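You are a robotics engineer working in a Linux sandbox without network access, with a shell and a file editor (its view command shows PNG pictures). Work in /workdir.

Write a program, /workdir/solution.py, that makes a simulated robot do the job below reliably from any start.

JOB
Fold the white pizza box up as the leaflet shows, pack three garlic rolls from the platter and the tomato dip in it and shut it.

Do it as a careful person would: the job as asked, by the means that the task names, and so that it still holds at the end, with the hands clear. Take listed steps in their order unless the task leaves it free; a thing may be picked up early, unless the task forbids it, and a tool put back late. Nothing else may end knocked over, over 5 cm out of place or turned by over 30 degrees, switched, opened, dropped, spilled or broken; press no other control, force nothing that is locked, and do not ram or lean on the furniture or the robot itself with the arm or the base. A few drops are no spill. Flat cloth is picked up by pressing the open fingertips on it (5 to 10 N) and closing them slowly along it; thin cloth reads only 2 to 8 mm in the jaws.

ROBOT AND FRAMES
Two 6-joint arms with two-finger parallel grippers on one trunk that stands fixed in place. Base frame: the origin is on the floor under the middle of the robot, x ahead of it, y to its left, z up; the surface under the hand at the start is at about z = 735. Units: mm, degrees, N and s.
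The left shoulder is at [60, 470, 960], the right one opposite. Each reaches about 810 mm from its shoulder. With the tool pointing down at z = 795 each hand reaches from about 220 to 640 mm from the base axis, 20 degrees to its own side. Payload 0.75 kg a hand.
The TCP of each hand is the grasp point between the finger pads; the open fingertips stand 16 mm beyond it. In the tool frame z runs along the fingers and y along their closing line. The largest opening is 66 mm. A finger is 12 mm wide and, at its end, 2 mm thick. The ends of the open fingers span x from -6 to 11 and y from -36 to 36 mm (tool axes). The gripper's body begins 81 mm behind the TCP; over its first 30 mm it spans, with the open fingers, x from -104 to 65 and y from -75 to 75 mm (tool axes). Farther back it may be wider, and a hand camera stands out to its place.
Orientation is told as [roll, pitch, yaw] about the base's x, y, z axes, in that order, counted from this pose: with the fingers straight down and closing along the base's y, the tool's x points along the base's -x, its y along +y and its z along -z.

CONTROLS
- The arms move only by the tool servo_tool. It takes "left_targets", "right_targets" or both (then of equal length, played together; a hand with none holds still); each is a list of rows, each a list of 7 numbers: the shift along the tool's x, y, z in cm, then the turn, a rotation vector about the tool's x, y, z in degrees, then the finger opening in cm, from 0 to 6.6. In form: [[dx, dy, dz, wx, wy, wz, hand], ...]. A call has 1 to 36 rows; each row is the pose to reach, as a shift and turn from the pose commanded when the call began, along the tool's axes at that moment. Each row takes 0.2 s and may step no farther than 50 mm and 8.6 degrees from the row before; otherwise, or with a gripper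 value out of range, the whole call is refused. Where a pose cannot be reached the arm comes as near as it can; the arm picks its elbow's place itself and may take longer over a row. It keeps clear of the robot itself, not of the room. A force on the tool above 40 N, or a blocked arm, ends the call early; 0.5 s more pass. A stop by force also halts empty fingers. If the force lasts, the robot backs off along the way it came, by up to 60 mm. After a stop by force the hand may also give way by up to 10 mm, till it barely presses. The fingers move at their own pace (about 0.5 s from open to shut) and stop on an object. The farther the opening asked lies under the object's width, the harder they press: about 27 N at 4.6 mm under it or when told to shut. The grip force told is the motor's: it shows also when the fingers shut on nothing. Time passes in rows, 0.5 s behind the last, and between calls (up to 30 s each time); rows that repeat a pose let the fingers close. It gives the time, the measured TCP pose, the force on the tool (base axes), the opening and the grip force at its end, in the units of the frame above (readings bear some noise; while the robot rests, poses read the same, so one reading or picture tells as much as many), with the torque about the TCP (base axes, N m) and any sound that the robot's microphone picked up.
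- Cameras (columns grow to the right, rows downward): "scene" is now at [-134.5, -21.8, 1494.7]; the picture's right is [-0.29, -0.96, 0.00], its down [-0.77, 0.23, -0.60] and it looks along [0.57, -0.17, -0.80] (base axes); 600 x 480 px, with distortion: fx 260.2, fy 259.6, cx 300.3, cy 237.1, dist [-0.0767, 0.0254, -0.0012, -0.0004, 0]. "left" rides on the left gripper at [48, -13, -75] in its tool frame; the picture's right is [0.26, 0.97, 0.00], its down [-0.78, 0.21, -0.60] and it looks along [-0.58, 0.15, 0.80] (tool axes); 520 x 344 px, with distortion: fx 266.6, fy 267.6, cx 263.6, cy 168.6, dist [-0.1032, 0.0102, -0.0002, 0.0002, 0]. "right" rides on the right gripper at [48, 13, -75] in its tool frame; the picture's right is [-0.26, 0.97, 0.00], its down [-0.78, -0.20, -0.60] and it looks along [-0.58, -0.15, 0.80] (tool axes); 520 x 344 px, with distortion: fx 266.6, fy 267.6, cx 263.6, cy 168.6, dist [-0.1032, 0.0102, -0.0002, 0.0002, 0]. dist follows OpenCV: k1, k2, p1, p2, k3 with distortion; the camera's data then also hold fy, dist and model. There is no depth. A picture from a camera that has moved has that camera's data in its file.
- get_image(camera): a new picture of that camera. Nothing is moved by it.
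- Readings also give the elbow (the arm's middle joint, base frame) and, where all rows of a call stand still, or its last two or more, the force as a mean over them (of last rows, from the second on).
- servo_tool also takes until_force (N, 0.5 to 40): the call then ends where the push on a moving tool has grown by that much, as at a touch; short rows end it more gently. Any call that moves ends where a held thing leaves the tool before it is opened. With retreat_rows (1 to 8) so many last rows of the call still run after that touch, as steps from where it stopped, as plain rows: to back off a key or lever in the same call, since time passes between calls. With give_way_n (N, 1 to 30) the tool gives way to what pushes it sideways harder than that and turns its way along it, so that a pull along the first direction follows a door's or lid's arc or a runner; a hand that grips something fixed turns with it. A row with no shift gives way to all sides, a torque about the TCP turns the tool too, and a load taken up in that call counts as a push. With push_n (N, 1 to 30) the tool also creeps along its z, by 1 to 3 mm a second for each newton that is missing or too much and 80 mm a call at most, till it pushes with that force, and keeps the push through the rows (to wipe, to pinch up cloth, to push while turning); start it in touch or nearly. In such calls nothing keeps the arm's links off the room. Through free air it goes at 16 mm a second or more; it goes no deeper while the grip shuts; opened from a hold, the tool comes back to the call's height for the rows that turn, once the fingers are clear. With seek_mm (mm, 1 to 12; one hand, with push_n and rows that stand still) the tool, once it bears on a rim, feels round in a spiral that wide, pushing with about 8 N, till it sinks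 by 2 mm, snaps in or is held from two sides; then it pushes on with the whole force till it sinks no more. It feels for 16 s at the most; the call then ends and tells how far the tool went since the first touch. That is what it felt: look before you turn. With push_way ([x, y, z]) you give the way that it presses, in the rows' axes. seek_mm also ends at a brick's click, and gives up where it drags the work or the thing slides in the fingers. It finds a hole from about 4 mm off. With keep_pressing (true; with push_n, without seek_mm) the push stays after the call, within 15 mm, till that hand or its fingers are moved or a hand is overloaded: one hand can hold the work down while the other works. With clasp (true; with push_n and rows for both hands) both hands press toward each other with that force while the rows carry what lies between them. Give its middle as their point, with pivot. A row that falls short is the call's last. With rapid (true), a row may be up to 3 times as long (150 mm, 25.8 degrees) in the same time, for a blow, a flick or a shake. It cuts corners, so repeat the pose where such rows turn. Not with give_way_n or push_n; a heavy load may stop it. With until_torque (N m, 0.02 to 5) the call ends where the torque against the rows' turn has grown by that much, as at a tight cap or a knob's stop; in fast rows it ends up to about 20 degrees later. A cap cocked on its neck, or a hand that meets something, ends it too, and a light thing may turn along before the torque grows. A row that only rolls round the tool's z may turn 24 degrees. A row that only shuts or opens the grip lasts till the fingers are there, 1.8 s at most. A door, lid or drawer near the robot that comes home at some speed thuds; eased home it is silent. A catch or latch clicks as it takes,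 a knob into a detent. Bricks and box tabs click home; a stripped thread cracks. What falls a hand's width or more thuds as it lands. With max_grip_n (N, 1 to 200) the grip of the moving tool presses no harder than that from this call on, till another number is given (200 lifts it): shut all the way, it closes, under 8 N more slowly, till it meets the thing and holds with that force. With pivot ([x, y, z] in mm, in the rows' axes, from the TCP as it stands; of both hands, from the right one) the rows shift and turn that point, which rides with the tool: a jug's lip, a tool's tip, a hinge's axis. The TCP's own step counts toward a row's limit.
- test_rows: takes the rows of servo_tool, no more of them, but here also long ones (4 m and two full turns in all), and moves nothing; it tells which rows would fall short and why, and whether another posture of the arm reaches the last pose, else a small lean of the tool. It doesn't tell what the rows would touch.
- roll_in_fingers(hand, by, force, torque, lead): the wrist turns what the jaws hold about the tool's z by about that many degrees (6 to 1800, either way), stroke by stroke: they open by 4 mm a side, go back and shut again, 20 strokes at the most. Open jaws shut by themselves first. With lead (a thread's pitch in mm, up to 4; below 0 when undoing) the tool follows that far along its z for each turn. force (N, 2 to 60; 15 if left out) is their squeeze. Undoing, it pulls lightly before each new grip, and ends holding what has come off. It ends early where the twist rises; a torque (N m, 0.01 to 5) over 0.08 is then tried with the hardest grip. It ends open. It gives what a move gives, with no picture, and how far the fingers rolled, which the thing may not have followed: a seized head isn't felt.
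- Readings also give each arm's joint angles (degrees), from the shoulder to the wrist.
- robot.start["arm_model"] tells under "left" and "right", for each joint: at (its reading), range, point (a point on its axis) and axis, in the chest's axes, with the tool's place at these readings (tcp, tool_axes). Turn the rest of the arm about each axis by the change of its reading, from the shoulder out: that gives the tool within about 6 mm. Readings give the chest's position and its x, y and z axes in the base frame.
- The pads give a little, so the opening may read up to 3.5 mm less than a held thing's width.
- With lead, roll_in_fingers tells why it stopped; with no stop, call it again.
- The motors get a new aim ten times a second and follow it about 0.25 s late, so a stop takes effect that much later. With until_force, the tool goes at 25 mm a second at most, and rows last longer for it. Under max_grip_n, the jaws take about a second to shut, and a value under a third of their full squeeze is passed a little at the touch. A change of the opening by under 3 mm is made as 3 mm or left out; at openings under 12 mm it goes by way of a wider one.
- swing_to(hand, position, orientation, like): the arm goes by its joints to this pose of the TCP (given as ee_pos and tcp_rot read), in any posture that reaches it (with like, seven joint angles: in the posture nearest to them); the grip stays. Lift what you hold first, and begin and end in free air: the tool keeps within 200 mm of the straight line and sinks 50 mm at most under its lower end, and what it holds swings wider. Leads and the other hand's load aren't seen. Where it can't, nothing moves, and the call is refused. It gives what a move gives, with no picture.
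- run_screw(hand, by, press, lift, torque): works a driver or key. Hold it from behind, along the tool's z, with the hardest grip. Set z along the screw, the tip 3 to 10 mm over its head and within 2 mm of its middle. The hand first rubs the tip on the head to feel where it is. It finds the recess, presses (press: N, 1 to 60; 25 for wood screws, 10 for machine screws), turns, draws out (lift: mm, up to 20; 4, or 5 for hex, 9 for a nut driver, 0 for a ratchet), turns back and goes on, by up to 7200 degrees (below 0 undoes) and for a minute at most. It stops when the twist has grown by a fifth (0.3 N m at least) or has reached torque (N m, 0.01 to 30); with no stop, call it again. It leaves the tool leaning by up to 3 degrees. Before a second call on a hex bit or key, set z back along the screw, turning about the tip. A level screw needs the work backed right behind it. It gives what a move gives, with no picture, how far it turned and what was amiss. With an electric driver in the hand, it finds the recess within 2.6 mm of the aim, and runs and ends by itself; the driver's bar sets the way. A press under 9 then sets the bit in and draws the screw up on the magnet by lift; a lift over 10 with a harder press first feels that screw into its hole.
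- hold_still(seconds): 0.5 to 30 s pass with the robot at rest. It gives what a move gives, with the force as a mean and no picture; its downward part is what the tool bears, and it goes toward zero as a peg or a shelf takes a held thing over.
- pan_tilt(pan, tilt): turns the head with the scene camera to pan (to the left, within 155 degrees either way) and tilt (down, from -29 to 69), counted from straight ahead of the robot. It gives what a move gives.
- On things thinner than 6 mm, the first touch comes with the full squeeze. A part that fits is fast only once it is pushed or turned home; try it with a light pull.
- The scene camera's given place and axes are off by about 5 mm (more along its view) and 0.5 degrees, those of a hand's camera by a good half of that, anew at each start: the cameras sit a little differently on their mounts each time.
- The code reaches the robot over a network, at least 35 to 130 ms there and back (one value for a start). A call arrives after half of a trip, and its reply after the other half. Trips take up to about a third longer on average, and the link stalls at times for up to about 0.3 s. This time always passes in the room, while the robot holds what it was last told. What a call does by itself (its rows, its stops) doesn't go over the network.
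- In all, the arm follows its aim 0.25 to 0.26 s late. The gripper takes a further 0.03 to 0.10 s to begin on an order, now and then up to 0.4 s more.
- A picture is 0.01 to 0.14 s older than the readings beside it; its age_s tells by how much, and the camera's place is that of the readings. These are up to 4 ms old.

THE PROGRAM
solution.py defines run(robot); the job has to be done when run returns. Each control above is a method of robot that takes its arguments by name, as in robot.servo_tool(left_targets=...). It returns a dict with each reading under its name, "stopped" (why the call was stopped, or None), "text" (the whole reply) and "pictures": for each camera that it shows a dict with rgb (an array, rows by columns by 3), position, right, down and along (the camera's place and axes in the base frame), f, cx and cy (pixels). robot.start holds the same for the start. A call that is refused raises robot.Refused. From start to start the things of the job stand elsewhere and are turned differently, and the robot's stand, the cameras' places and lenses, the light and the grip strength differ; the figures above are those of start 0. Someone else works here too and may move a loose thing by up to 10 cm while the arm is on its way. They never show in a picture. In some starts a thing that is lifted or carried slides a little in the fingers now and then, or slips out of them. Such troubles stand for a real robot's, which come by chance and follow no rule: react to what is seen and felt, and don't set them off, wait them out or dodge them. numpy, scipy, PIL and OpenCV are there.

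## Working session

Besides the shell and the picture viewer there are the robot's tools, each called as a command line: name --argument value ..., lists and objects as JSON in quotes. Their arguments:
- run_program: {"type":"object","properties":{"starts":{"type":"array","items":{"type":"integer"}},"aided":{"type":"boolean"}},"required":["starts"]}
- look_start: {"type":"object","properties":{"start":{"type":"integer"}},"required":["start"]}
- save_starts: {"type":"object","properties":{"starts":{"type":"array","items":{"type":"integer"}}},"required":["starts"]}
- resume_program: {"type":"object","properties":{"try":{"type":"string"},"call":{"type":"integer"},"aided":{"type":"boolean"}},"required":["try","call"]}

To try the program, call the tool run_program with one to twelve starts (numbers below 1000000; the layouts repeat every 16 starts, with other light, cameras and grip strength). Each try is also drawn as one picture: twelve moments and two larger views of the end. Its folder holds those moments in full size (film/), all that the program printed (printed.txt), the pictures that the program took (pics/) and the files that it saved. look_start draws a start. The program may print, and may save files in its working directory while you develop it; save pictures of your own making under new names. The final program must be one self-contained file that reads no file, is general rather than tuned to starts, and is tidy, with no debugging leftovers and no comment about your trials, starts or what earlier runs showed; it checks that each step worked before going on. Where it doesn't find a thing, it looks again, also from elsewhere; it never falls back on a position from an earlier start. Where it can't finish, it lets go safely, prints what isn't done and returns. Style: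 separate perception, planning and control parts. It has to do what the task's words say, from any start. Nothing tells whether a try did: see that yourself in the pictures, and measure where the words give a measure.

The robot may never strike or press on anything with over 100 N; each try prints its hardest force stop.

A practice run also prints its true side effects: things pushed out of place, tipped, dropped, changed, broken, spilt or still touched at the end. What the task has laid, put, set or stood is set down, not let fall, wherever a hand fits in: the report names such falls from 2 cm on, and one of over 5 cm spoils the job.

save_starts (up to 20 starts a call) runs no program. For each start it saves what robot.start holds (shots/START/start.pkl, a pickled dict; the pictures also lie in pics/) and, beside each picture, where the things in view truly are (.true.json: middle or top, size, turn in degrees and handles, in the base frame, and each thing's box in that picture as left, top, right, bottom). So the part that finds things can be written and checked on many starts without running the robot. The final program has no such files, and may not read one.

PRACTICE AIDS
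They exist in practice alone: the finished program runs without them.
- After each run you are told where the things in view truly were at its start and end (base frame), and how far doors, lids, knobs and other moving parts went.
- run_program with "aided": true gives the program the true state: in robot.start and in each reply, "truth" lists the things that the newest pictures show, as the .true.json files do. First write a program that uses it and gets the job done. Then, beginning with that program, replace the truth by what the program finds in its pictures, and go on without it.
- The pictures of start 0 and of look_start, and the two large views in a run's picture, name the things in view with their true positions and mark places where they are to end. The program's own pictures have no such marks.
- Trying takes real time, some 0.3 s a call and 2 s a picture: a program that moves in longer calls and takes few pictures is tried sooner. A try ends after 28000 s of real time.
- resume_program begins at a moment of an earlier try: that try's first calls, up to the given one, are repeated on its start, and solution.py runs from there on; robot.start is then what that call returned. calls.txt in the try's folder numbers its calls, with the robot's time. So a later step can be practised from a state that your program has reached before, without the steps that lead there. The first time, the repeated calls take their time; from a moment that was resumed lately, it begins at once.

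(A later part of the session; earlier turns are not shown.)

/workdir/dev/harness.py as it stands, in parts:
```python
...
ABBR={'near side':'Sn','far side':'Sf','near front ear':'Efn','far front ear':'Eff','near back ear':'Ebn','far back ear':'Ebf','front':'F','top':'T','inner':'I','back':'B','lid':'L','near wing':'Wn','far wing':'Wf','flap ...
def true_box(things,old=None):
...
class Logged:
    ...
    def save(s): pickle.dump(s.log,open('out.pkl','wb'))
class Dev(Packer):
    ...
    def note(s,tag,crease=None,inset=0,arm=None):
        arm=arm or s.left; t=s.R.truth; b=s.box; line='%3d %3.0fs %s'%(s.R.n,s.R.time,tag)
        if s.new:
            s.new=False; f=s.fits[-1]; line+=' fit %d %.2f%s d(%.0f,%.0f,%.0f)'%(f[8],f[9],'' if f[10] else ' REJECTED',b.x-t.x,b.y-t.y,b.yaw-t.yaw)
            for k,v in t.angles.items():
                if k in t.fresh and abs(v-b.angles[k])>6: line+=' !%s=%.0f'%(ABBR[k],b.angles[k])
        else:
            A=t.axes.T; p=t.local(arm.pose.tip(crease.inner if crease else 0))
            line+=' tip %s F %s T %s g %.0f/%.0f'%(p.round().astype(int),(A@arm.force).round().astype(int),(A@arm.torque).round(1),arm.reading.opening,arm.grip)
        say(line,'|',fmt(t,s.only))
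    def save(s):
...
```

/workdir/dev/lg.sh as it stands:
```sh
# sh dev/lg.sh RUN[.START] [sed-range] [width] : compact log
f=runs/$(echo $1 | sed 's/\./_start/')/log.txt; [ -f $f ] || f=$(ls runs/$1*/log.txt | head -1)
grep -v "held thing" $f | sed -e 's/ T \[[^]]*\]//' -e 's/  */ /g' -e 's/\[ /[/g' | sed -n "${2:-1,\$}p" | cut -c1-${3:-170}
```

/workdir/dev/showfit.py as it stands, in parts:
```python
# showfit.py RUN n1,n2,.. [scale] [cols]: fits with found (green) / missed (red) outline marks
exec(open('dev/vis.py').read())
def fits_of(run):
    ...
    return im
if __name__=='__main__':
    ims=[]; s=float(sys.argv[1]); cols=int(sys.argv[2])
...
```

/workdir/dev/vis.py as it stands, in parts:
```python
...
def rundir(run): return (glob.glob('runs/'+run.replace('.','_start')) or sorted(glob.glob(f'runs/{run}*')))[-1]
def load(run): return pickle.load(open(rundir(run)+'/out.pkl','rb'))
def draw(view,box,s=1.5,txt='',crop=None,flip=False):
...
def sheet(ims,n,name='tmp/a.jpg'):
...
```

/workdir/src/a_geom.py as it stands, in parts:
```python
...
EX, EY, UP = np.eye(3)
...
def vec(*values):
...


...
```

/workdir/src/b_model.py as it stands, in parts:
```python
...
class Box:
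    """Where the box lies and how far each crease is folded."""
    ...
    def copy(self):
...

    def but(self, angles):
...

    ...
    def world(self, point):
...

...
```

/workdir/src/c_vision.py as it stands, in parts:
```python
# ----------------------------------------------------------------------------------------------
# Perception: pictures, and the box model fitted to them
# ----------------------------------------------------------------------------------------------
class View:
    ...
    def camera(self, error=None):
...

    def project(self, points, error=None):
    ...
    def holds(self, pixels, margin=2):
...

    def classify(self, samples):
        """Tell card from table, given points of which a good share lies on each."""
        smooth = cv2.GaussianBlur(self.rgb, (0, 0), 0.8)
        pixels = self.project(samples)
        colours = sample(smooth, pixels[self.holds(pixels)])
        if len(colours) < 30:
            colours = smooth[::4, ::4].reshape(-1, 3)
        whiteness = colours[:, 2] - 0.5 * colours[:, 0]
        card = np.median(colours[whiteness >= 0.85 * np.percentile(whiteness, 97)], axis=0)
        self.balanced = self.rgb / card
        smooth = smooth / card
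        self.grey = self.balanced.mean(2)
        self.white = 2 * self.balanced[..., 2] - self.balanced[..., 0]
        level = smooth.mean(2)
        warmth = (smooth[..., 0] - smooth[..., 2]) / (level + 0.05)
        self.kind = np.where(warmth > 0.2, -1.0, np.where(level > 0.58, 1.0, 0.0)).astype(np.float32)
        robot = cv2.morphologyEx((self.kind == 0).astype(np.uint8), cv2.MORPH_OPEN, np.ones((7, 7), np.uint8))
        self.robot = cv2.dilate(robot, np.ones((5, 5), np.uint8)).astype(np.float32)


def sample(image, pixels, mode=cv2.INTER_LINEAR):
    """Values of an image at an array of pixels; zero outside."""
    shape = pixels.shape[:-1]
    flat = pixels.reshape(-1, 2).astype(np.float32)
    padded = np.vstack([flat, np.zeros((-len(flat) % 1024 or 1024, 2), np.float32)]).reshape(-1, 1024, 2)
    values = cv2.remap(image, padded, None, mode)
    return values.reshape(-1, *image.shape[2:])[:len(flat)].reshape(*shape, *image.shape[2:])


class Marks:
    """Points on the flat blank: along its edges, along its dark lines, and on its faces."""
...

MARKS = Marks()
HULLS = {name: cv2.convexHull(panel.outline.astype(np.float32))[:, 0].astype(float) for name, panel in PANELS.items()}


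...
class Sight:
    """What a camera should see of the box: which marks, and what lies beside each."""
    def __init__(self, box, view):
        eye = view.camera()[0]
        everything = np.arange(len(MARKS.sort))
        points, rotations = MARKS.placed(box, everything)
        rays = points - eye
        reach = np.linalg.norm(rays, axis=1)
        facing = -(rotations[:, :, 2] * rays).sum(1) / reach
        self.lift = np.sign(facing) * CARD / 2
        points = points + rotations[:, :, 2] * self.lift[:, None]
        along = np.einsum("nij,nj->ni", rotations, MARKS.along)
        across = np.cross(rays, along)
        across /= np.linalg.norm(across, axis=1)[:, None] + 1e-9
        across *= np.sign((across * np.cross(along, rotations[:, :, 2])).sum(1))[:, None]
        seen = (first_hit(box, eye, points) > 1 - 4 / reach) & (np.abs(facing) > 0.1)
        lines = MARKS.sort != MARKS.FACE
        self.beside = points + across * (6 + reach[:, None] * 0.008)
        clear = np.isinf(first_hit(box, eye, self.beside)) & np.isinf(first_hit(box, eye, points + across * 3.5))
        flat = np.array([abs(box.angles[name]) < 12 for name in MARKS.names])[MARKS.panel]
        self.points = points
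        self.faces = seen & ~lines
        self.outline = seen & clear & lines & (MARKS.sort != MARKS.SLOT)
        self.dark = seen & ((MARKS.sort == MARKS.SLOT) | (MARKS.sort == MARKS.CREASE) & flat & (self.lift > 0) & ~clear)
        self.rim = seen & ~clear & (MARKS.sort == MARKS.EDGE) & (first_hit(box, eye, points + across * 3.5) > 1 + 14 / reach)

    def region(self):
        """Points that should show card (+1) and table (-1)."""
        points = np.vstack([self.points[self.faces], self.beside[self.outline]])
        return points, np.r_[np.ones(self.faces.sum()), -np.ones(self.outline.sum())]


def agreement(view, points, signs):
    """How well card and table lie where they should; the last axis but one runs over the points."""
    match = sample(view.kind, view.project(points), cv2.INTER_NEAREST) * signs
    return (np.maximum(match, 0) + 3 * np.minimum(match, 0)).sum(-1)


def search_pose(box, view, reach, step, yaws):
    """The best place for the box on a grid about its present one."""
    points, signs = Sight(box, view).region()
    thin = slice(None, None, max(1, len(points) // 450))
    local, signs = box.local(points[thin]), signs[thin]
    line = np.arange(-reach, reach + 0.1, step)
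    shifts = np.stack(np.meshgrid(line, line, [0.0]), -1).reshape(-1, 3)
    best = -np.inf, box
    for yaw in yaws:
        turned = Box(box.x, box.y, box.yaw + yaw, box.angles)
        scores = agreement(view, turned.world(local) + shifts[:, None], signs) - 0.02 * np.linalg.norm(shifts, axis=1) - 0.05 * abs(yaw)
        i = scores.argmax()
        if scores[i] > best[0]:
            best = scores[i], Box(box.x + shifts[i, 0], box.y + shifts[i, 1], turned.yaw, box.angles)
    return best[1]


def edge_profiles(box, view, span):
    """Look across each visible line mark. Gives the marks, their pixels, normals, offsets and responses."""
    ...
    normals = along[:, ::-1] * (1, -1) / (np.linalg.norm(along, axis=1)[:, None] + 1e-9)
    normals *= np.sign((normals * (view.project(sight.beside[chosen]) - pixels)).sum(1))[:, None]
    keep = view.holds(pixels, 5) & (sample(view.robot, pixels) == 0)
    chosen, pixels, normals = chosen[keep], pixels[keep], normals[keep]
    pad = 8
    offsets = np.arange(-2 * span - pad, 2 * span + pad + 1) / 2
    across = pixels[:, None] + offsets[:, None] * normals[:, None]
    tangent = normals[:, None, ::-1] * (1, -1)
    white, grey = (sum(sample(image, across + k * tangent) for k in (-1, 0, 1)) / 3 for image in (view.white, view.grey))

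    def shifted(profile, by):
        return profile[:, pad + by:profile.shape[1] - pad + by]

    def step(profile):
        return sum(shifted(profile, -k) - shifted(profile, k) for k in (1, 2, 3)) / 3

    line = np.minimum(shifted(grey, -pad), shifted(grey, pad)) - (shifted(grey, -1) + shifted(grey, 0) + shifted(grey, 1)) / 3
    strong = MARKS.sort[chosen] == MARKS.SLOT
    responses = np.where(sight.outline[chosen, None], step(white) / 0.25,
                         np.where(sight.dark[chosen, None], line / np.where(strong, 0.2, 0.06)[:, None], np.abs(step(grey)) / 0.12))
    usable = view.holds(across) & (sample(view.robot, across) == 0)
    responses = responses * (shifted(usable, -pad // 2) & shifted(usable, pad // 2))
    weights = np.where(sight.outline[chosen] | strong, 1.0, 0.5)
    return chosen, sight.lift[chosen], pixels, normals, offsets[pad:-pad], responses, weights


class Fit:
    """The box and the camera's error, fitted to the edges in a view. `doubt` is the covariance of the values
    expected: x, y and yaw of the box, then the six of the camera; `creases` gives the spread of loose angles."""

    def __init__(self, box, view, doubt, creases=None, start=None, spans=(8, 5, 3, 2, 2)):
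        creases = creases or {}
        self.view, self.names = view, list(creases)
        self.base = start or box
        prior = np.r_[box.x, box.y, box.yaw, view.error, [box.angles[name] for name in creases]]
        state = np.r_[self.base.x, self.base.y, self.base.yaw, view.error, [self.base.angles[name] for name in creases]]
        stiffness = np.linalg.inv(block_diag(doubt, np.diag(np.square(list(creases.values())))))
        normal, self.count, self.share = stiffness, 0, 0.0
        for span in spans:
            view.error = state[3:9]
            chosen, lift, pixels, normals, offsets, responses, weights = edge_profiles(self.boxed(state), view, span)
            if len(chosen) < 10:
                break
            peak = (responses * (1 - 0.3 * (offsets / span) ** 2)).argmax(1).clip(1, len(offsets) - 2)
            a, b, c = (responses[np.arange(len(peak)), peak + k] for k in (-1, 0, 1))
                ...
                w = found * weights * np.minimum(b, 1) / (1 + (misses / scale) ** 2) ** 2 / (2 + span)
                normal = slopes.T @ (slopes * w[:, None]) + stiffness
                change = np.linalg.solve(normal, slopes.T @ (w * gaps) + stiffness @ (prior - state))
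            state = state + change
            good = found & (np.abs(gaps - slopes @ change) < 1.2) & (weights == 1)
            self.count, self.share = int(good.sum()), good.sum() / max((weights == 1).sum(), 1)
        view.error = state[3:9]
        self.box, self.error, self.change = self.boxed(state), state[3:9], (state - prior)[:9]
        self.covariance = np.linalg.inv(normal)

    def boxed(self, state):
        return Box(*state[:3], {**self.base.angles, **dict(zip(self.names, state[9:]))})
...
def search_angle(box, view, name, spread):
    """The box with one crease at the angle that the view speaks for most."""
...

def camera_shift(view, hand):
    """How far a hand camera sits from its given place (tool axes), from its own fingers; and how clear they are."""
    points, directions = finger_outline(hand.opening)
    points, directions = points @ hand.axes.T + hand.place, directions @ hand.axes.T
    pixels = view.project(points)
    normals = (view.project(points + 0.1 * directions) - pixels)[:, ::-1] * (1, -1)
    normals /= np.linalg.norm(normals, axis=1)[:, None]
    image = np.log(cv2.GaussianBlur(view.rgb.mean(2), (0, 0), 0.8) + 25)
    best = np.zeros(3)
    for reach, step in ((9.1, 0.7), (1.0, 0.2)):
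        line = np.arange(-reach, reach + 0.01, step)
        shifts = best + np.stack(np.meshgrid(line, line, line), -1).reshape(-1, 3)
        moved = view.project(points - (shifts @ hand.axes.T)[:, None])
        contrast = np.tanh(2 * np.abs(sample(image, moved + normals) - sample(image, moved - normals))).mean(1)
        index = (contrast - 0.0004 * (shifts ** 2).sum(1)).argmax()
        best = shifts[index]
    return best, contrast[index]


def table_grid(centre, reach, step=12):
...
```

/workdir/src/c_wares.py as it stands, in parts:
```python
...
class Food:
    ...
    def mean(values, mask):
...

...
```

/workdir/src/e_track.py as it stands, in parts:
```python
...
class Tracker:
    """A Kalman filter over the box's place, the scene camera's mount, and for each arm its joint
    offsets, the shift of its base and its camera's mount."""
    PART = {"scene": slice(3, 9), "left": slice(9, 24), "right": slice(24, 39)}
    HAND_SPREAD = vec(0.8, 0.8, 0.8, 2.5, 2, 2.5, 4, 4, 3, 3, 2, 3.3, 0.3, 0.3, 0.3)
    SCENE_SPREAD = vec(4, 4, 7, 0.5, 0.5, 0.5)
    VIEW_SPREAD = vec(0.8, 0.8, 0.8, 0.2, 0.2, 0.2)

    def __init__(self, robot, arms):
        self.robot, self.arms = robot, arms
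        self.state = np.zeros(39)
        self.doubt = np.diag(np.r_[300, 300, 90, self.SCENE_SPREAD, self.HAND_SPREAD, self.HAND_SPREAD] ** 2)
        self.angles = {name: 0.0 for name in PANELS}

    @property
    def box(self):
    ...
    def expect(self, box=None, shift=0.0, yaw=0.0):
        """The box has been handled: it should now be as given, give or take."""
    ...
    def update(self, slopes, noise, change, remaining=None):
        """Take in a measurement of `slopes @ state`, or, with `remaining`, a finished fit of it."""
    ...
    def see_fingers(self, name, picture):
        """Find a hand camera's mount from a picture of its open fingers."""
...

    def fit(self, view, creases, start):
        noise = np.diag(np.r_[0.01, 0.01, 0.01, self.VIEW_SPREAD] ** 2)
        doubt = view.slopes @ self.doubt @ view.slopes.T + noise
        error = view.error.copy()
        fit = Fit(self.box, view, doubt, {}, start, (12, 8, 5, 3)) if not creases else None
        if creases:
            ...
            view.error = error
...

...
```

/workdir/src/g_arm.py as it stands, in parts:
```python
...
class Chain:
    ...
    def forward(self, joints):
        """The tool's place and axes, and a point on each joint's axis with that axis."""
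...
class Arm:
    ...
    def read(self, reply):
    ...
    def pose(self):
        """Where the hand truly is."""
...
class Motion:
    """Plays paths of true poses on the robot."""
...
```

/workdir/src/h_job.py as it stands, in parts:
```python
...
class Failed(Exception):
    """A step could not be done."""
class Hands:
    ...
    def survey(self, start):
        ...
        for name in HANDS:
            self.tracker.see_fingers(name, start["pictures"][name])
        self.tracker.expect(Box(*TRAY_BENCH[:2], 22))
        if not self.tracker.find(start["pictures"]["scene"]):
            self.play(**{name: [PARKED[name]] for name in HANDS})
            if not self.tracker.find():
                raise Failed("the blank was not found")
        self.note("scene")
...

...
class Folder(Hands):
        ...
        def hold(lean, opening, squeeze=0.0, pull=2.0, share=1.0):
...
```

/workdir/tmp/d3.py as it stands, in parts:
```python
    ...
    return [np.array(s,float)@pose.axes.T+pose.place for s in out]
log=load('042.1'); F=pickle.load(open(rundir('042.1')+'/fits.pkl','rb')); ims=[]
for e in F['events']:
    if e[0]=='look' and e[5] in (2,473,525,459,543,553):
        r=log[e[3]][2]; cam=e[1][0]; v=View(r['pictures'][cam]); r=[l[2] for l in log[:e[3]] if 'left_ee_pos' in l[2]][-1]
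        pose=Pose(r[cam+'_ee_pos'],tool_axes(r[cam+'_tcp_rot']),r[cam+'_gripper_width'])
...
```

View /workdir/tmp/a.jpg

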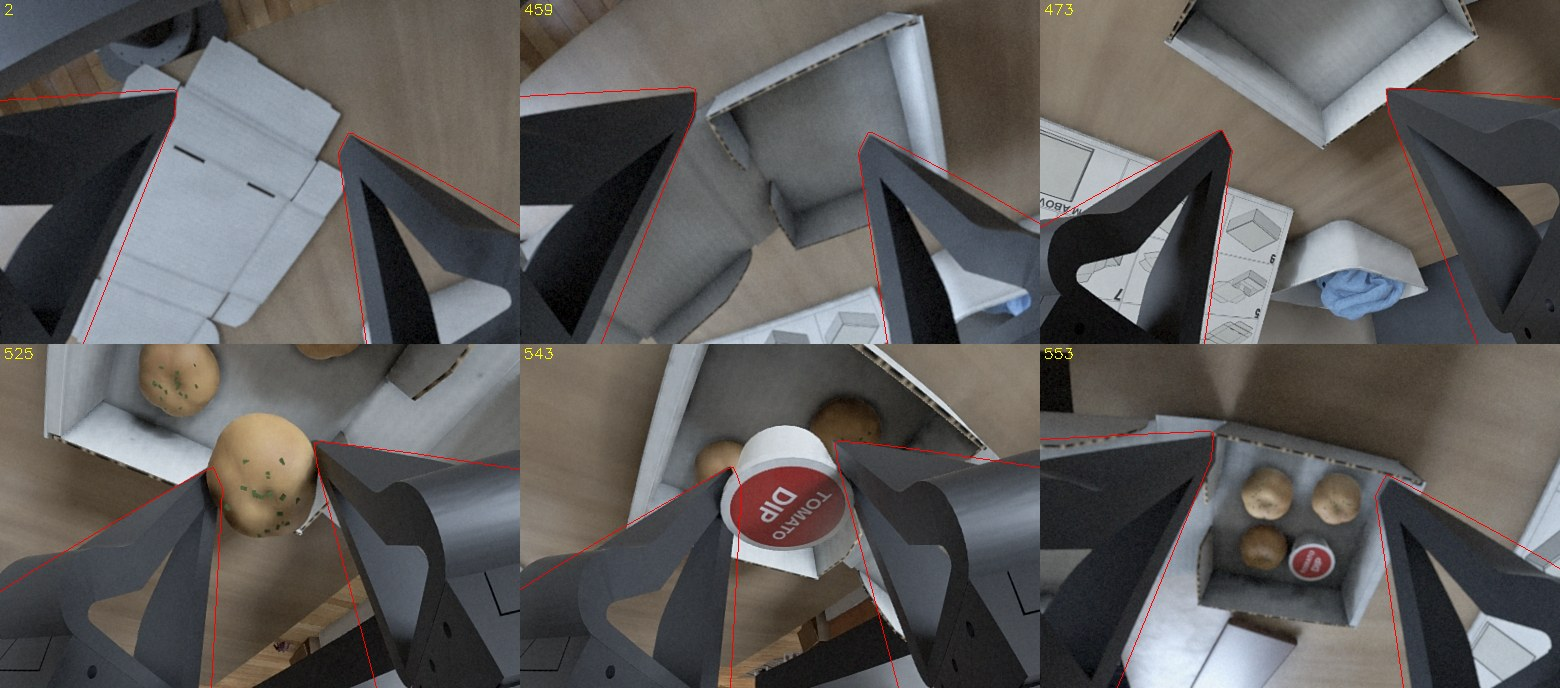

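```bash
cd /workdir && python3 - <<'E'
s=open('src/c_vision.py').read()
a=s.index("    def classify(self, samples):"); b=s.index("def sample(")
s=s[:a]+'''    def covered(self, lumps, margin):
        """The part of the picture that convex lumps, given by their corners, cover."""
        place, axes = self.camera()
        mask = np.zeros(self.rgb.shape[:2], np.uint8)
        for lump in lumps:
            points = (lump[:, None] + np.linspace(0, 0.5, 5)[:, None, None, None] * (lump - lump[:, None])).reshape(-1, 3)
            pixels = self.project(points[(points - place) @ axes[:, 2] > 15])
            if len(pixels):
                cv2.fillConvexPoly(mask, cv2.convexHull(pixels.astype(np.int32)), 1)
        return cv2.dilate(mask, np.ones((2 * margin + 1,) * 2, np.uint8))

    def classify(self, samples, fingers, arms):
        """Tell grey or white card from the warm table, given points of which a good share lies on card. `fingers`
        are lumps that hide the view; within `arms`, only what is dark does."""
        smooth = cv2.GaussianBlur(self.rgb, (0, 0), 0.8)
        hidden = self.covered(fingers, 3)
        pixels = self.project(samples)
        colours = sample(smooth, pixels[self.holds(pixels) & (sample(hidden, pixels) == 0)])
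        if len(colours) < 30:
            colours = smooth[::4, ::4].reshape(-1, 3)
        whiteness = colours[:, 2] - 0.5 * colours[:, 0]
        card = np.median(colours[whiteness >= 0.85 * np.percentile(whiteness, 97)], axis=0)
        self.balanced = self.rgb / card
        smooth = smooth / card
        level = smooth.mean(2)
        warmth = (smooth[..., 0] - smooth[..., 2]) / (level + 0.05)
        dark = cv2.morphologyEx(((level < 0.58) & (warmth < 0.2)).astype(np.uint8), cv2.MORPH_OPEN, np.ones((5, 5), np.uint8))
        self.robot = hidden | cv2.dilate(dark, np.ones((5, 5), np.uint8)) & self.covered(arms, 6)
        grey = np.clip((0.23 - warmth) / 0.05, -1, 1) * (1 - self.robot)
        self.card = np.where(grey > 0, grey, 3 * grey).astype(np.float32)
        self.table = np.where(grey > 0, -grey * np.clip((level - 0.4) * 10, 0, 3), -grey).astype(np.float32)


'''+s[b:]
s=s.replace('''    def region(self):
        """Points that should show card (+1) and table (-1)."""
        points = np.vstack([self.points[self.faces], self.beside[self.outline]])
        return points, np.r_[np.ones(self.faces.sum()), -np.ones(self.outline.sum())]


def agreement(view, points, signs):
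    """How well card and table lie where they should; the last axis but one runs over the points."""
    match = sample(view.kind, view.project(points), cv2.INTER_NEAREST) * signs
    return (np.maximum(match, 0) + 3 * np.minimum(match, 0)).sum(-1)
''','''    def regions(self):
        """Points that should show card, and points that should show table."""
        return self.points[self.faces], self.beside[self.outline]


def agreement(view, card, table):
    """Point by point, how well card and table lie where they should."""
    return np.concatenate([sample(image, view.project(points), cv2.INTER_NEAREST)
                           for image, points in ((view.card, card), (view.table, table))], -1)
''')
s=s.replace('''    points, signs = Sight(box, view).region()
    thin = slice(None, None, max(1, len(points) // 450))
    local, signs = box.local(points[thin]), signs[thin]
''','''    regions = [box.local(points[::max(1, len(points) // 220)]) for points in Sight(box, view).regions()]
''')
s=s.replace("scores = agreement(view, turned.world(local) + shifts[:, None], signs) - 0.02 * np.linalg.norm(shifts, axis=1) - 0.05 * abs(yaw)",
"scores = agreement(view, *(turned.world(points) + shifts[:, None] for points in regions)).sum(-1)\n        scores = scores - 0.05 * np.linalg.norm(shifts, axis=1) - 0.1 * abs(yaw)")
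s=s.replace("        self.faces = seen & ~lines\n","""        plain = (MARKS.panel != 0) | (box.angles["top"] < 75)
        self.faces = seen & ~lines & plain & ((self.lift > 0) | (MARKS.panel != MARKS.names.index("lid")))
""")
s=s.replace("self.dark = seen & ((MARKS.sort == MARKS.SLOT) |","self.dark = seen & plain & ((MARKS.sort == MARKS.SLOT) |")
s=s.replace('''    white, grey = (sum(sample(image, across + k * tangent) for k in (-1, 0, 1)) / 3 for image in (view.white, view.grey))
''','''    colours = sum(sample(view.balanced, across + k * tangent) for k in (-1, 0, 1)) / 3
    red, blue, grey = colours[..., 0], colours[..., 2], colours.mean(2)
''')
s=s.replace('''    line = np.minimum(shifted(grey, -pad)''','''    level = (shifted(grey, -5) + shifted(grey, 5)) / 2 + 0.05
    glare = shifted(red - blue, 6) < 0.15 * shifted(grey, 6)
    outline = np.max([step(2 * blue - red) / 0.25, step(blue - red) / level / 0.12, -step(grey) / level / 0.4 * glare], axis=0)
    line = np.minimum(shifted(grey, -pad)''')
s=s.replace("np.where(sight.outline[chosen, None], step(white) / 0.25,","np.where(sight.outline[chosen, None], outline,")
s=s.replace("np.abs(step(grey)) / 0.12))","np.abs(step(grey)) / level / 0.17))")
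a=s.index("class Fit:"); b=s.index("        stiffness = np.linalg.inv")
s=s[:a]+'''class Fit:
    """The box and the camera's error, fitted to the edges in a view from `start` on. `box` and `error` are the values
    expected, `doubt` is their covariance (x, y, yaw, then the camera's six); `creases` gives the spread of loose angles."""

    def __init__(self, view, box, error, doubt, creases, start, spans):
        self.names, self.base = list(creases), start
        prior = np.r_[box.x, box.y, box.yaw, error, [box.angles[name] for name in creases]]
        state = np.r_[start.x, start.y, start.yaw, view.error, [start.angles[name] for name in creases]]
'''+s[b:]
s=s.replace('''    points, signs = Sight(box, view).region()
    return (weights * (best - 0.3)).sum() + 0.5 * np.minimum(sample(view.kind, view.project(points), cv2.INTER_NEAREST) * signs, 0).sum()''',
'''    return (weights * (best - 0.3)).sum() + np.minimum(agreement(view, *Sight(box, view).regions()), 0).sum() / 6''')
s=s.replace('''def camera_shift(''','''def finger_lumps(hand, holding):
    """Convex lumps round a hand's fingers, and round what they hold."""
    shape = [(x, y, z) for z, xs, ys in ((15.6, (-1.5, 8.5), (0, 2.5)), (-55, (-13, 26), (0, 30)), (-81, (-20, 26), (0, 34))) for x in xs for y in ys]
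    lumps = [(np.array(shape) + EY * hand.opening / 2) * (1, f, 1) for f in (-1, 1)] + [CUBE * 22 + (3, 0, 6)] * holding
    return [lump @ hand.axes.T + hand.place for lump in lumps]


def arm_lumps(hand, joints):
    """Rough lumps round a hand and the arm through these points."""
    body = CUBE * (95, 85, 70) + (-15, 0, -130)
    return [*finger_lumps(hand, False), body @ hand.axes.T + hand.place,
            *(np.r_[CUBE * 55 + a, CUBE * 55 + b] for a, b in zip(joints, joints[1:]))]


def camera_shift(''')
s=s.replace("MARKS = Marks()\n","MARKS = Marks()\nCUBE = np.array([(x, y, z) for x in (-1, 1) for y in (-1, 1) for z in (-1, 1)], float)\n")
open('src/c_vision.py','w').write(s)

s=open('src/e_track.py').read()
a=s.index("    def fit(self, view, creases, start):")
s=s[:a]+'''    def classified(self, camera, samples=None, picture=None):
        """A view with card, table and robot told apart. `samples` are points about the box."""
        view, fingers, arms = self.view(camera, picture), [], []
        for name, arm in self.arms.items():
            if name == camera:
                fingers = finger_lumps(arm.pose, 25 < arm.reading.opening < arm.goal.opening + 60 and arm.goal.opening < 5)
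            else:
                arms += arm_lumps(arm.pose, arm.chain.forward(arm.joints)[2][1:5])
        view.classify(Sight(self.box, view).points if samples is None else samples, fingers, arms)
        return view

    def fit(self, view, creases, start):
        """Fit the box to a view: first roughly, then with the doubtful creases searched one by one."""
        expected = view.error.copy()
        known = self.box, expected, view.slopes @ self.doubt @ view.slopes.T + self.NOISE
        loose = {**slack_creases(self.box), **creases}
        start = Fit(view, *known, loose, start, (12, 8, 5)).box
        for name, spread in creases.items():
            if spread > 4:
                start = search_angle(start.but({name: self.angles[name]}), view, name, spread)
        fit = Fit(view, *known, loose, start, (8, 5, 3, 2, 2))
        view.error = expected
        return fit

    def take(self, view, fit):
        """Take a fit in if it is good."""
        if not fit.good:
            return False
        self.update(view.slopes, self.NOISE, fit.change, fit.covariance[:9, :9])
        self.angles = dict(fit.box.angles)
        return True

    def look(self, camera, creases=None, reach=0):
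        """Bring the estimate up to date with a picture. `creases` names the angles in doubt, with their spread."""
        view, box = self.classified(camera), self.box
        fit = self.fit(view, creases or {}, box)
        if reach and fit.share < 0.8:
            start = search_pose(box, view, reach, reach / 6, np.linspace(-reach / 4, reach / 4, 7))
            fit = max(fit, self.fit(view, creases or {}, start), key=lambda each: each.count * each.share)
        return self.take(view, fit)

    def find(self, reach=112, picture=None):
        """Search the table for the box with the scene camera, about where it was last known."""
        box = self.box
        view = self.classified("scene", table_grid((box.x, box.y), reach + 60), picture)
        coarse = search_pose(box, view, reach, 14, range(-48, 49, 6))
        start = search_pose(coarse, view, 16, 4, range(-6, 7, 2))
        known = self.state.copy(), self.doubt.copy()
        self.expect(start, 60, 20)
        if self.take(view, self.fit(view, {}, start)):
            return True
        self.state, self.doubt = known
        return False
'''
s=s.replace("    VIEW_SPREAD = vec(0.8, 0.8, 0.8, 0.2, 0.2, 0.2)\n","    NOISE = np.diag(vec(0.01, 0.01, 0.01, 0.8, 0.8, 0.8, 0.2, 0.2, 0.2) ** 2)\n")
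s=s.replace("25 < arm.reading.opening < arm.goal.opening + 60 and arm.goal.opening < 5","arm.reading.opening > arm.goal.opening + 20")
open('src/e_track.py','w').write(s)

s=open('src/c_vision.py').read()
s=s.replace('''        self.covariance = np.linalg.inv(normal)
''','''        self.covariance = np.linalg.inv(normal)
        self.good = self.count >= 25 and self.share >= 0.5
''')
open('src/c_vision.py','w').write(s)
s=open('src/b_model.py').read()
s+='''

def slack_creases(box):
    """The creases that stand bent and free, and so may have crept a little, with that spread."""
    locked = box.angles["front"] > 80
    free = [name for name, angle in box.angles.items() if abs(angle) > 6 and not
            (locked and ("side" in name or "front" in name or name in ("top", "inner")))]
    return {name: 1.5 for name in free + ["lid"] * ("back" in free)}
'''
open('src/b_model.py','w').write(s)
s=open('src/h_job.py').read()
s=s.replace('self.tracker.find(start["pictures"]["scene"])','self.tracker.find(168, start["pictures"]["scene"])').replace('''            if not self.tracker.find():
                raise Failed("the blank was''','''            if not self.tracker.find(224):
                raise Failed("the blank was''')
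open('src/h_job.py','w').write(s)
E
cat > dev/replay.py <<'E'
# replay.py RUN [-v] [-s n1,n2]: the tracker's events of a run, with the present code
exec(open('dev/vis.py').read())
def marks(v,fit,txt,s=1):
    v.error=fit.error; im=draw(v,None,s,txt); m=cv2.resize(v.robot,im.shape[1::-1],interpolation=0)>0; im[m]=im[m]//2+np.uint8([40,0,60])
    ch,lift,px,nm,off,resp,w=edge_profiles(fit.box,v,2)
    for p,r,ww in zip(px,resp,w):
        good=r[2:-2].max()>0.4; u=((p+.5)*s-.5)*16
        cv2.circle(im,(int(u[0]),int(u[1])),18,((0,200,0) if good else (255,0,0)) if ww==1 else ((0,120,255) if good else (255,200,0)),-1,cv2.LINE_AA,4)
    return im
def replay(run,show=(),verbose=False):
    log=load(run); F=pickle.load(open(rundir(run)+'/fits.pkl','rb')); old={f[0]:f for f in F['fits']}
    class R:
        def get_image(s,camera): return log[s.i][2]
    r=R(); M=Motion(r,log[0][2]); T=Tracker(r,M.arms); take=T.take; last=[]; ims=[]; at=0; truth=true_box(log[0][2].get('truth')); rows=[]
    def t2(view,fit): last[:]=[view,fit]; return take(view,fit)
    T.take=t2
    for name,a,k,i,j,n in F['events']:
        for l in log[at:j]: truth=true_box(l[2].get('truth'),truth)
        for l in log[at:i]:
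            if 'left_ee_pos' in l[2]:
                M.take({'stopped':None,'text':'',**l[2]})
        at=j; r.i=i
        for h,arm in M.arms.items():
            arm.goal=arm.pose.but(opening=F['snaps'][max(n-1,0)]['arms'][h][1][2])
        if name=='expect':
            b=T.box; T.expect(Box(*(a[0] or (b.x,b.y,b.yaw)),{**b.angles,**a[1]}),*a[2:]); continue
        if name=='see_fingers': T.see_fingers(a[0],log[0][2]['pictures'][a[0]]); continue
        t0=time.time()
        if name=='find': ok=T.find(168,log[0][2]['pictures']['scene']) if i==j else T.find()
        else: ok=T.look(*a,**k)
        b=T.box; v,f=last; o=old.get(n)
        line='%3d %s %s fit %d %.2f%s (was %d %.2f) d(%.0f,%.0f,%.0f)'%(n,name,a[0] if a and name=='look' else '',f.count,f.share,'' if ok else ' REJECTED',o[8],o[9],b.x-truth.x,b.y-truth.y,b.yaw-truth.yaw)
        bad=[' !%s=%.0f/%.0f'%(ABBR[q],b.angles[q],w) for q,w in truth.angles.items() if q in truth.fresh and abs(w-b.angles[q])>5 and not (q in('top','inner') and truth.angles['front']>80)]
        rows.append((f.share,o[9],time.time()-t0,len(bad),ok))
        if verbose or f.share<0.62 or bad: print(line+''.join(bad))
        if n in show: ims.append(marks(v,f,'%s %d %d %.2f'%(run,n,f.count,f.share)))
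    rows=np.array(rows); print(run,'looks',len(rows),'share %.2f was %.2f'%tuple(rows[:,:2].mean(0)),'time %.0f'%rows[:,2].sum(),'bad angles',rows[:,3].sum(),'rejected',(1-rows[:,4]).sum())
    return ims
if __name__=='__main__':
    show=eval(sys.argv[sys.argv.index('-s')+1]+',') if '-s' in sys.argv else ()
    ims=replay(sys.argv[1],show,'-v' in sys.argv)
    if ims: sheet(ims,3,'tmp/%s.jpg'%sys.argv[1])
E
export OMP_NUM_THREADS=1 OPENBLAS_NUM_THREADS=1; python3 dev/replay.py 042.4 -v; python3 dev/replay.py 042.1 > tmp/r1.txt 2>&1 & python3 dev/replay.py 042.6 > tmp/r6.txt 2>&1; wait; cat tmp/r1.txt tmp/r6.txt
```

```text
  0 find  fit 371 0.96 (was 373 0.96) d(-1,-7,0)
  2 look left fit 170 0.81 (was 28 0.11) d(-5,3,0)
  4 look left fit 128 0.70 (was 22 0.11) d(-5,4,0)
  6 look left fit 148 0.87 (was 57 0.23) d(-5,6,1)
  8 find  fit 369 0.95 (was 370 0.95) d(-4,2,1)
 10 look left fit 161 0.81 (was 54 0.26) d(-4,4,1)
 12 look left fit 167 0.83 (was 51 0.19) d(-5,5,1)
042.4 looks 7 share 0.85 was 0.40 time 3 bad angles 0.0 rejected 0.0
 16 look left fit 24 0.13 REJECTED (was 160 0.84) d(8,24,-14)
153 look left fit 140 0.87 (was 147 0.89) d(-3,4,1) !Efn=-42/0 !Ebn=-42/0
157 look left fit 147 0.72 (was 176 0.81) d(-3,3,1) !Efn=-42/0 !Ebn=-42/0
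161 look left fit 133 0.86 (was 134 0.87) d(-3,4,1) !Efn=-42/0 !Ebn=-42/0
169 look left fit 127 0.71 (was 123 0.72) d(-3,4,0) !Sn=105/86 !Efn=-40/-29 !Ebn=-42/-29
173 look left fit 47 0.76 (was 43 0.73) d(-2,3,1) !Sn=105/86 !Efn=-40/-29
183 look left fit 43 0.65 (was 38 0.61) d(-4,2,1) !Sn=105/86 !Efn=-40/-29
194 look left fit 46 0.68 (was 30 0.56) d(-2,2,1) !Sn=105/86 !Efn=-40/-29
200 look left fit 132 0.54 (was 115 0.60) d(-3,3,1) !Sn=105/86 !Efn=-40/-29 !Ebn=-42/-29
211 look left fit 119 0.50 (was 101 0.55) d(-3,3,0) !Sn=104/86 !Efn=-40/-29 !Ebn=-42/-29
221 look left fit 156 0.70 (was 93 0.59) d(-5,2,1) !Efn=-40/-29 !Ebn=93/88
231 look left fit 164 0.80 (was 106 0.64) d(-4,3,0) !Ebn=93/88
241 look left fit 139 0.78 (was 93 0.67) d(-4,3,1) !Ebn=93/88
248 look left fit 102 0.76 (was 91 0.79) d(-5,4,1) !Ebn=93/88
268 look left fit 96 0.73 (was 60 0.49) d(-4,3,1) !I=16/10 !Ebn=93/88
297 look left fit 130 0.68 (was 135 0.72) d(-6,3,0) !Ebn=93/88
304 look left fit 115 0.61 (was 116 0.59) d(-5,1,-0) !Ebn=93/88
306 look left fit 49 0.80 (was 55 0.80) d(-5,1,0) !Ebn=93/88
315 look left fit 52 0.78 (was 62 0.86) d(-5,2,0) !Ebn=93/88
326 look left fit 52 0.80 (was 57 0.83) d(-5,2,1) !Ebn=93/88
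336 look left fit 50 0.77 (was 65 0.92) d(-5,1,0) !Ebn=93/88
339 look left fit 35 0.73 (was 30 0.61) d(-4,1,0) !Ebn=93/88
350 look left fit 39 0.85 (was 38 0.83) d(1,2,0) !Ebn=93/88
360 look left fit 38 0.79 (was 37 0.76) d(0,3,-1) !Ebn=93/88
363 look left fit 115 0.64 (was 102 0.67) d(-3,2,0) !Ebn=93/88
390 look left fit 104 0.59 (was 80 0.54) d(-3,2,0)
394 look left fit 40 0.77 (was 49 0.91) d(-5,1,0) !Ebn=93/88
405 look left fit 33 0.65 (was 46 0.90) d(-8,1,1) !Ebn=93/87
415 look left fit 34 0.67 (was 16 0.40) d(-9,-1,0) !Ebn=93/87
418 look left fit 101 0.66 (was 93 0.65) d(-4,1,-0) !Ebn=93/87
420 look left fit 38 0.75 (was 6 0.11) d(-4,1,-0) !Ebn=93/87
429 look left fit 44 0.85 (was 8 0.47) d(-7,2,1) !Ebn=93/87
432 look left fit 119 0.79 (was 93 0.73) d(-4,2,0) !Ebn=93/87
435 look left fit 119 0.51 (was 124 0.58) d(-5,2,0) !Ebn=93/87
442 look left fit 126 0.56 (was 105 0.58) d(-4,-0,0) !Ebn=93/87
459 look left fit 120 0.60 (was 91 0.48) d(-3,4,-0)
461 look left fit 102 0.48 REJECTED (was 92 0.53) d(-3,4,-0)
468 look left fit 98 0.48 REJECTED (was 34 0.33) d(5,4,1)
470 look left fit 107 0.49 REJECTED (was 48 0.47) d(5,4,1)
473 look right fit 80 0.54 (was 66 0.50) d(1,5,0)
486 look right fit 16 0.48 REJECTED (was 49 0.69) d(1,5,0)
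492 look right fit 84 0.57 (was 71 0.55) d(2,6,1)
512 look right fit 85 0.57 (was 81 0.60) d(-2,5,1)
525 look right fit 22 0.58 REJECTED (was 35 0.56) d(-2,5,1)
531 look right fit 85 0.57 (was 79 0.55) d(-1,5,1)
543 look right fit 47 0.56 (was 62 0.56) d(-0,5,1)
553 look left fit 116 0.55 (was 36 0.33) d(-0,5,0)
555 look left fit 105 0.47 REJECTED (was 43 0.41) d(-0,5,0)
559 look left fit 134 0.56 (was 2 0.03) d(-1,5,0)
561 look left fit 148 0.54 (was 33 0.24) d(0,4,0)
042.1 looks 80 share 0.70 was 0.66 time 101 bad angles 47.0 rejected 7.0
 11 look right fit 16 0.10 REJECTED (was 21 0.12) d(4,-5,-0)
 14 look right fit 13 0.08 REJECTED (was 23 0.13) d(4,-5,-0)
 69 look left fit 187 0.89 (was 191 0.76) d(-1,-3,0) !Sn=-7/1
 71 look left fit 114 0.76 (was 113 0.70) d(-1,-3,0) !Sn=-7/1
167 look left fit 152 0.77 (was 162 0.79) d(0,-3,-0) !Sn=103/93
171 look left fit 60 0.85 (was 54 0.89) d(2,-5,-0) !Sn=103/93
180 look left fit 47 0.75 (was 45 0.71) d(2,-5,-0) !Sn=103/93
191 look left fit 56 0.88 (was 45 0.85) d(2,-5,0) !Sn=103/93
197 look left fit 162 0.66 (was 97 0.57) d(1,-4,-0) !Sn=103/93
208 look left fit 139 0.61 (was 109 0.58) d(1,-4,-0) !Sn=103/93
265 look left fit 119 0.65 (was 108 0.68) d(1,-4,0) !T=43/48 !I=21/15
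293 look left fit 56 0.68 (was 36 0.61) d(1,-5,0) !F=81/90
445 look left fit 122 0.59 (was 75 0.68) d(2,-6,0)
452 look left fit 130 0.62 (was 99 0.65) d(2,-6,-1)
469 look left fit 125 0.60 (was 91 0.52) d(2,-2,-0)
471 look left fit 124 0.58 (was 107 0.55) d(2,-2,-0)
478 look left fit 120 0.56 (was 51 0.29) d(2,-2,1)
480 look left fit 106 0.51 (was 52 0.51) d(3,-3,0)
483 look right fit 75 0.50 (was 14 0.11) d(4,-2,1)
486 look left fit 115 0.53 (was 39 0.44) d(4,-2,1)
488 look left fit 97 0.46 REJECTED (was 57 0.54) d(4,-2,1)
502 look right fit 29 0.62 (was 4 0.03) d(2,-2,-0)
509 look right fit 79 0.56 (was 66 0.50) d(2,-2,0)
521 look right fit 32 0.58 (was 26 0.25) d(1,-2,0)
528 look right fit 85 0.56 (was 62 0.45) d(1,-3,-0)
531 look left fit 99 0.50 (was 28 0.21) d(1,-3,-0)
533 look left fit 99 0.48 REJECTED (was 47 0.42) d(1,-3,-0)
535 find  fit 209 0.89 (was 159 0.62) d(2,-4,-1) !P=44/50
537 look left fit 110 0.53 (was 39 0.29) d(2,-2,-1)
539 look left fit 86 0.55 (was 3 0.04) d(1,2,-1)
042.6 looks 85 share 0.75 was 0.59 time 95 bad angles 12.0 rejected 4.0
```

```bash
cd /workdir && export OMP_NUM_THREADS=1 OPENBLAS_NUM_THREADS=1; python3 dev/replay.py 042.1 -s 16,169,461,468,473,486 >/dev/null & python3 dev/replay.py 042.6 -s 11,167,293 > /dev/null; wait; python3 -c "
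from PIL import Image; import numpy as np
Image.fromarray(np.vstack([np.array(Image.open('tmp/042.%d.jpg'%i)) for i in (1,6)])).save('tmp/a.jpg',quality=90)"; sh dev/lg.sh 042.1 | sed -n '/^1[3-6][0-9] /p' | tail -32 | cut -c1-150
```

```text
130 229s hold tip [-4 -50 4] F [14 11 24] g 0/26 | (385,171,12) Sf=42 Sn=38
134 236s push fit 130 0.85 d(-4,5,1) !Sf=41 | (385,170,12) Sf=134 Sn=38
135 238s press tip [28 31 28] F [7 -3 15] g 31/4 | (384,170,13) Sf=145 Eff=-20 Sn=38
136 239s press tip [24 31 22] F [8 -5 17] g 31/5 | (384,170,13) Sf=154 Eff=-50 Sn=38
137 240s press tip [21 32 17] F [8 -4 22] g 31/4 | (384,170,13) Sf=161 Eff=-79 Sn=38
138 242s dwell tip [20 32 17] F [10 -6 22] g 31/5 | (384,170,13) Sf=161 Eff=-79 Sn=38
141 248s inspect fit 136 0.89 d(-4,4,-0) | (383,170,13) Sf=92 Eff~-42 Sn=38
144 258s push tip [-31 31 33] F [-2 3 2] g 31/0 | (383,169,12) Sf=92 Eff=-42 Sn=38
145 259s press tip [-25 38 21] F [-1 2 1] g 31/0 | (383,169,12) Sf=92 Eff=-42 Sn=38
146 260s press tip [-25 43 9] F [0 2 1] g 31/0 | (383,169,12) Sf=92 Eff=-42 Sn=38
147 261s press tip [-25 44 5] F [-1 1 5] g 31/0 | (383,169,12) Sf=92 Eff=-42 Sn=38
148 262s press tip [-25 44 4] F [-2 4 12] g 31/0 | (383,169,12) Sf=92 Eff=-42 Sn=38
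149 264s press tip [-25 44 4] F [-4 7 24] g 31/0 | (383,169,12) Sf=92 Eff=-42 Sn=38
150 266s dwell tip [-25 44 4] F [-3 6 23] g 31/0 | (383,169,12) Sf=92 Eff=-42 Sn=38
153 272s inspect fit 147 0.89 d(-4,4,1) !Efn=-42 !Ebn=-42 | (383,169,12) Sf=92 Eff~-42 Sn=38
157 281s inspect fit 176 0.81 d(-4,3,1) !Efn=-42 !Ebn=-42 | (383,169,12) Sf=92 Eff=-42 Sn=38
160 288s hold tip [-1 -46 4] F [8 6 30] g 0/26 | (383,169,12) Sf=92 Eff~-42 Sn=38
164 296s push fit 134 0.87 d(-4,4,1) !Sn=39 !Efn=-42 !Ebn=-42 | (383,169,12) Sf=92 Eff~-42 Sn=138
165 297s press tip [-33 31 26] F [-9 4 20] g 31/4 | (383,169,12) Sf=92 Eff=-42 Sn=148
166 300s dwell tip [-31 31 22] F [-5 0 8] g 31/2 | (383,169,12) Sf=92 Eff=-42 Sn=155
169 306s inspect fit 123 0.72 d(-4,4,0) !Sn=112 !Efn=-38 !Ebn=-42 | (383,169,12) Sf=92 Eff~-42 Sn=86
```

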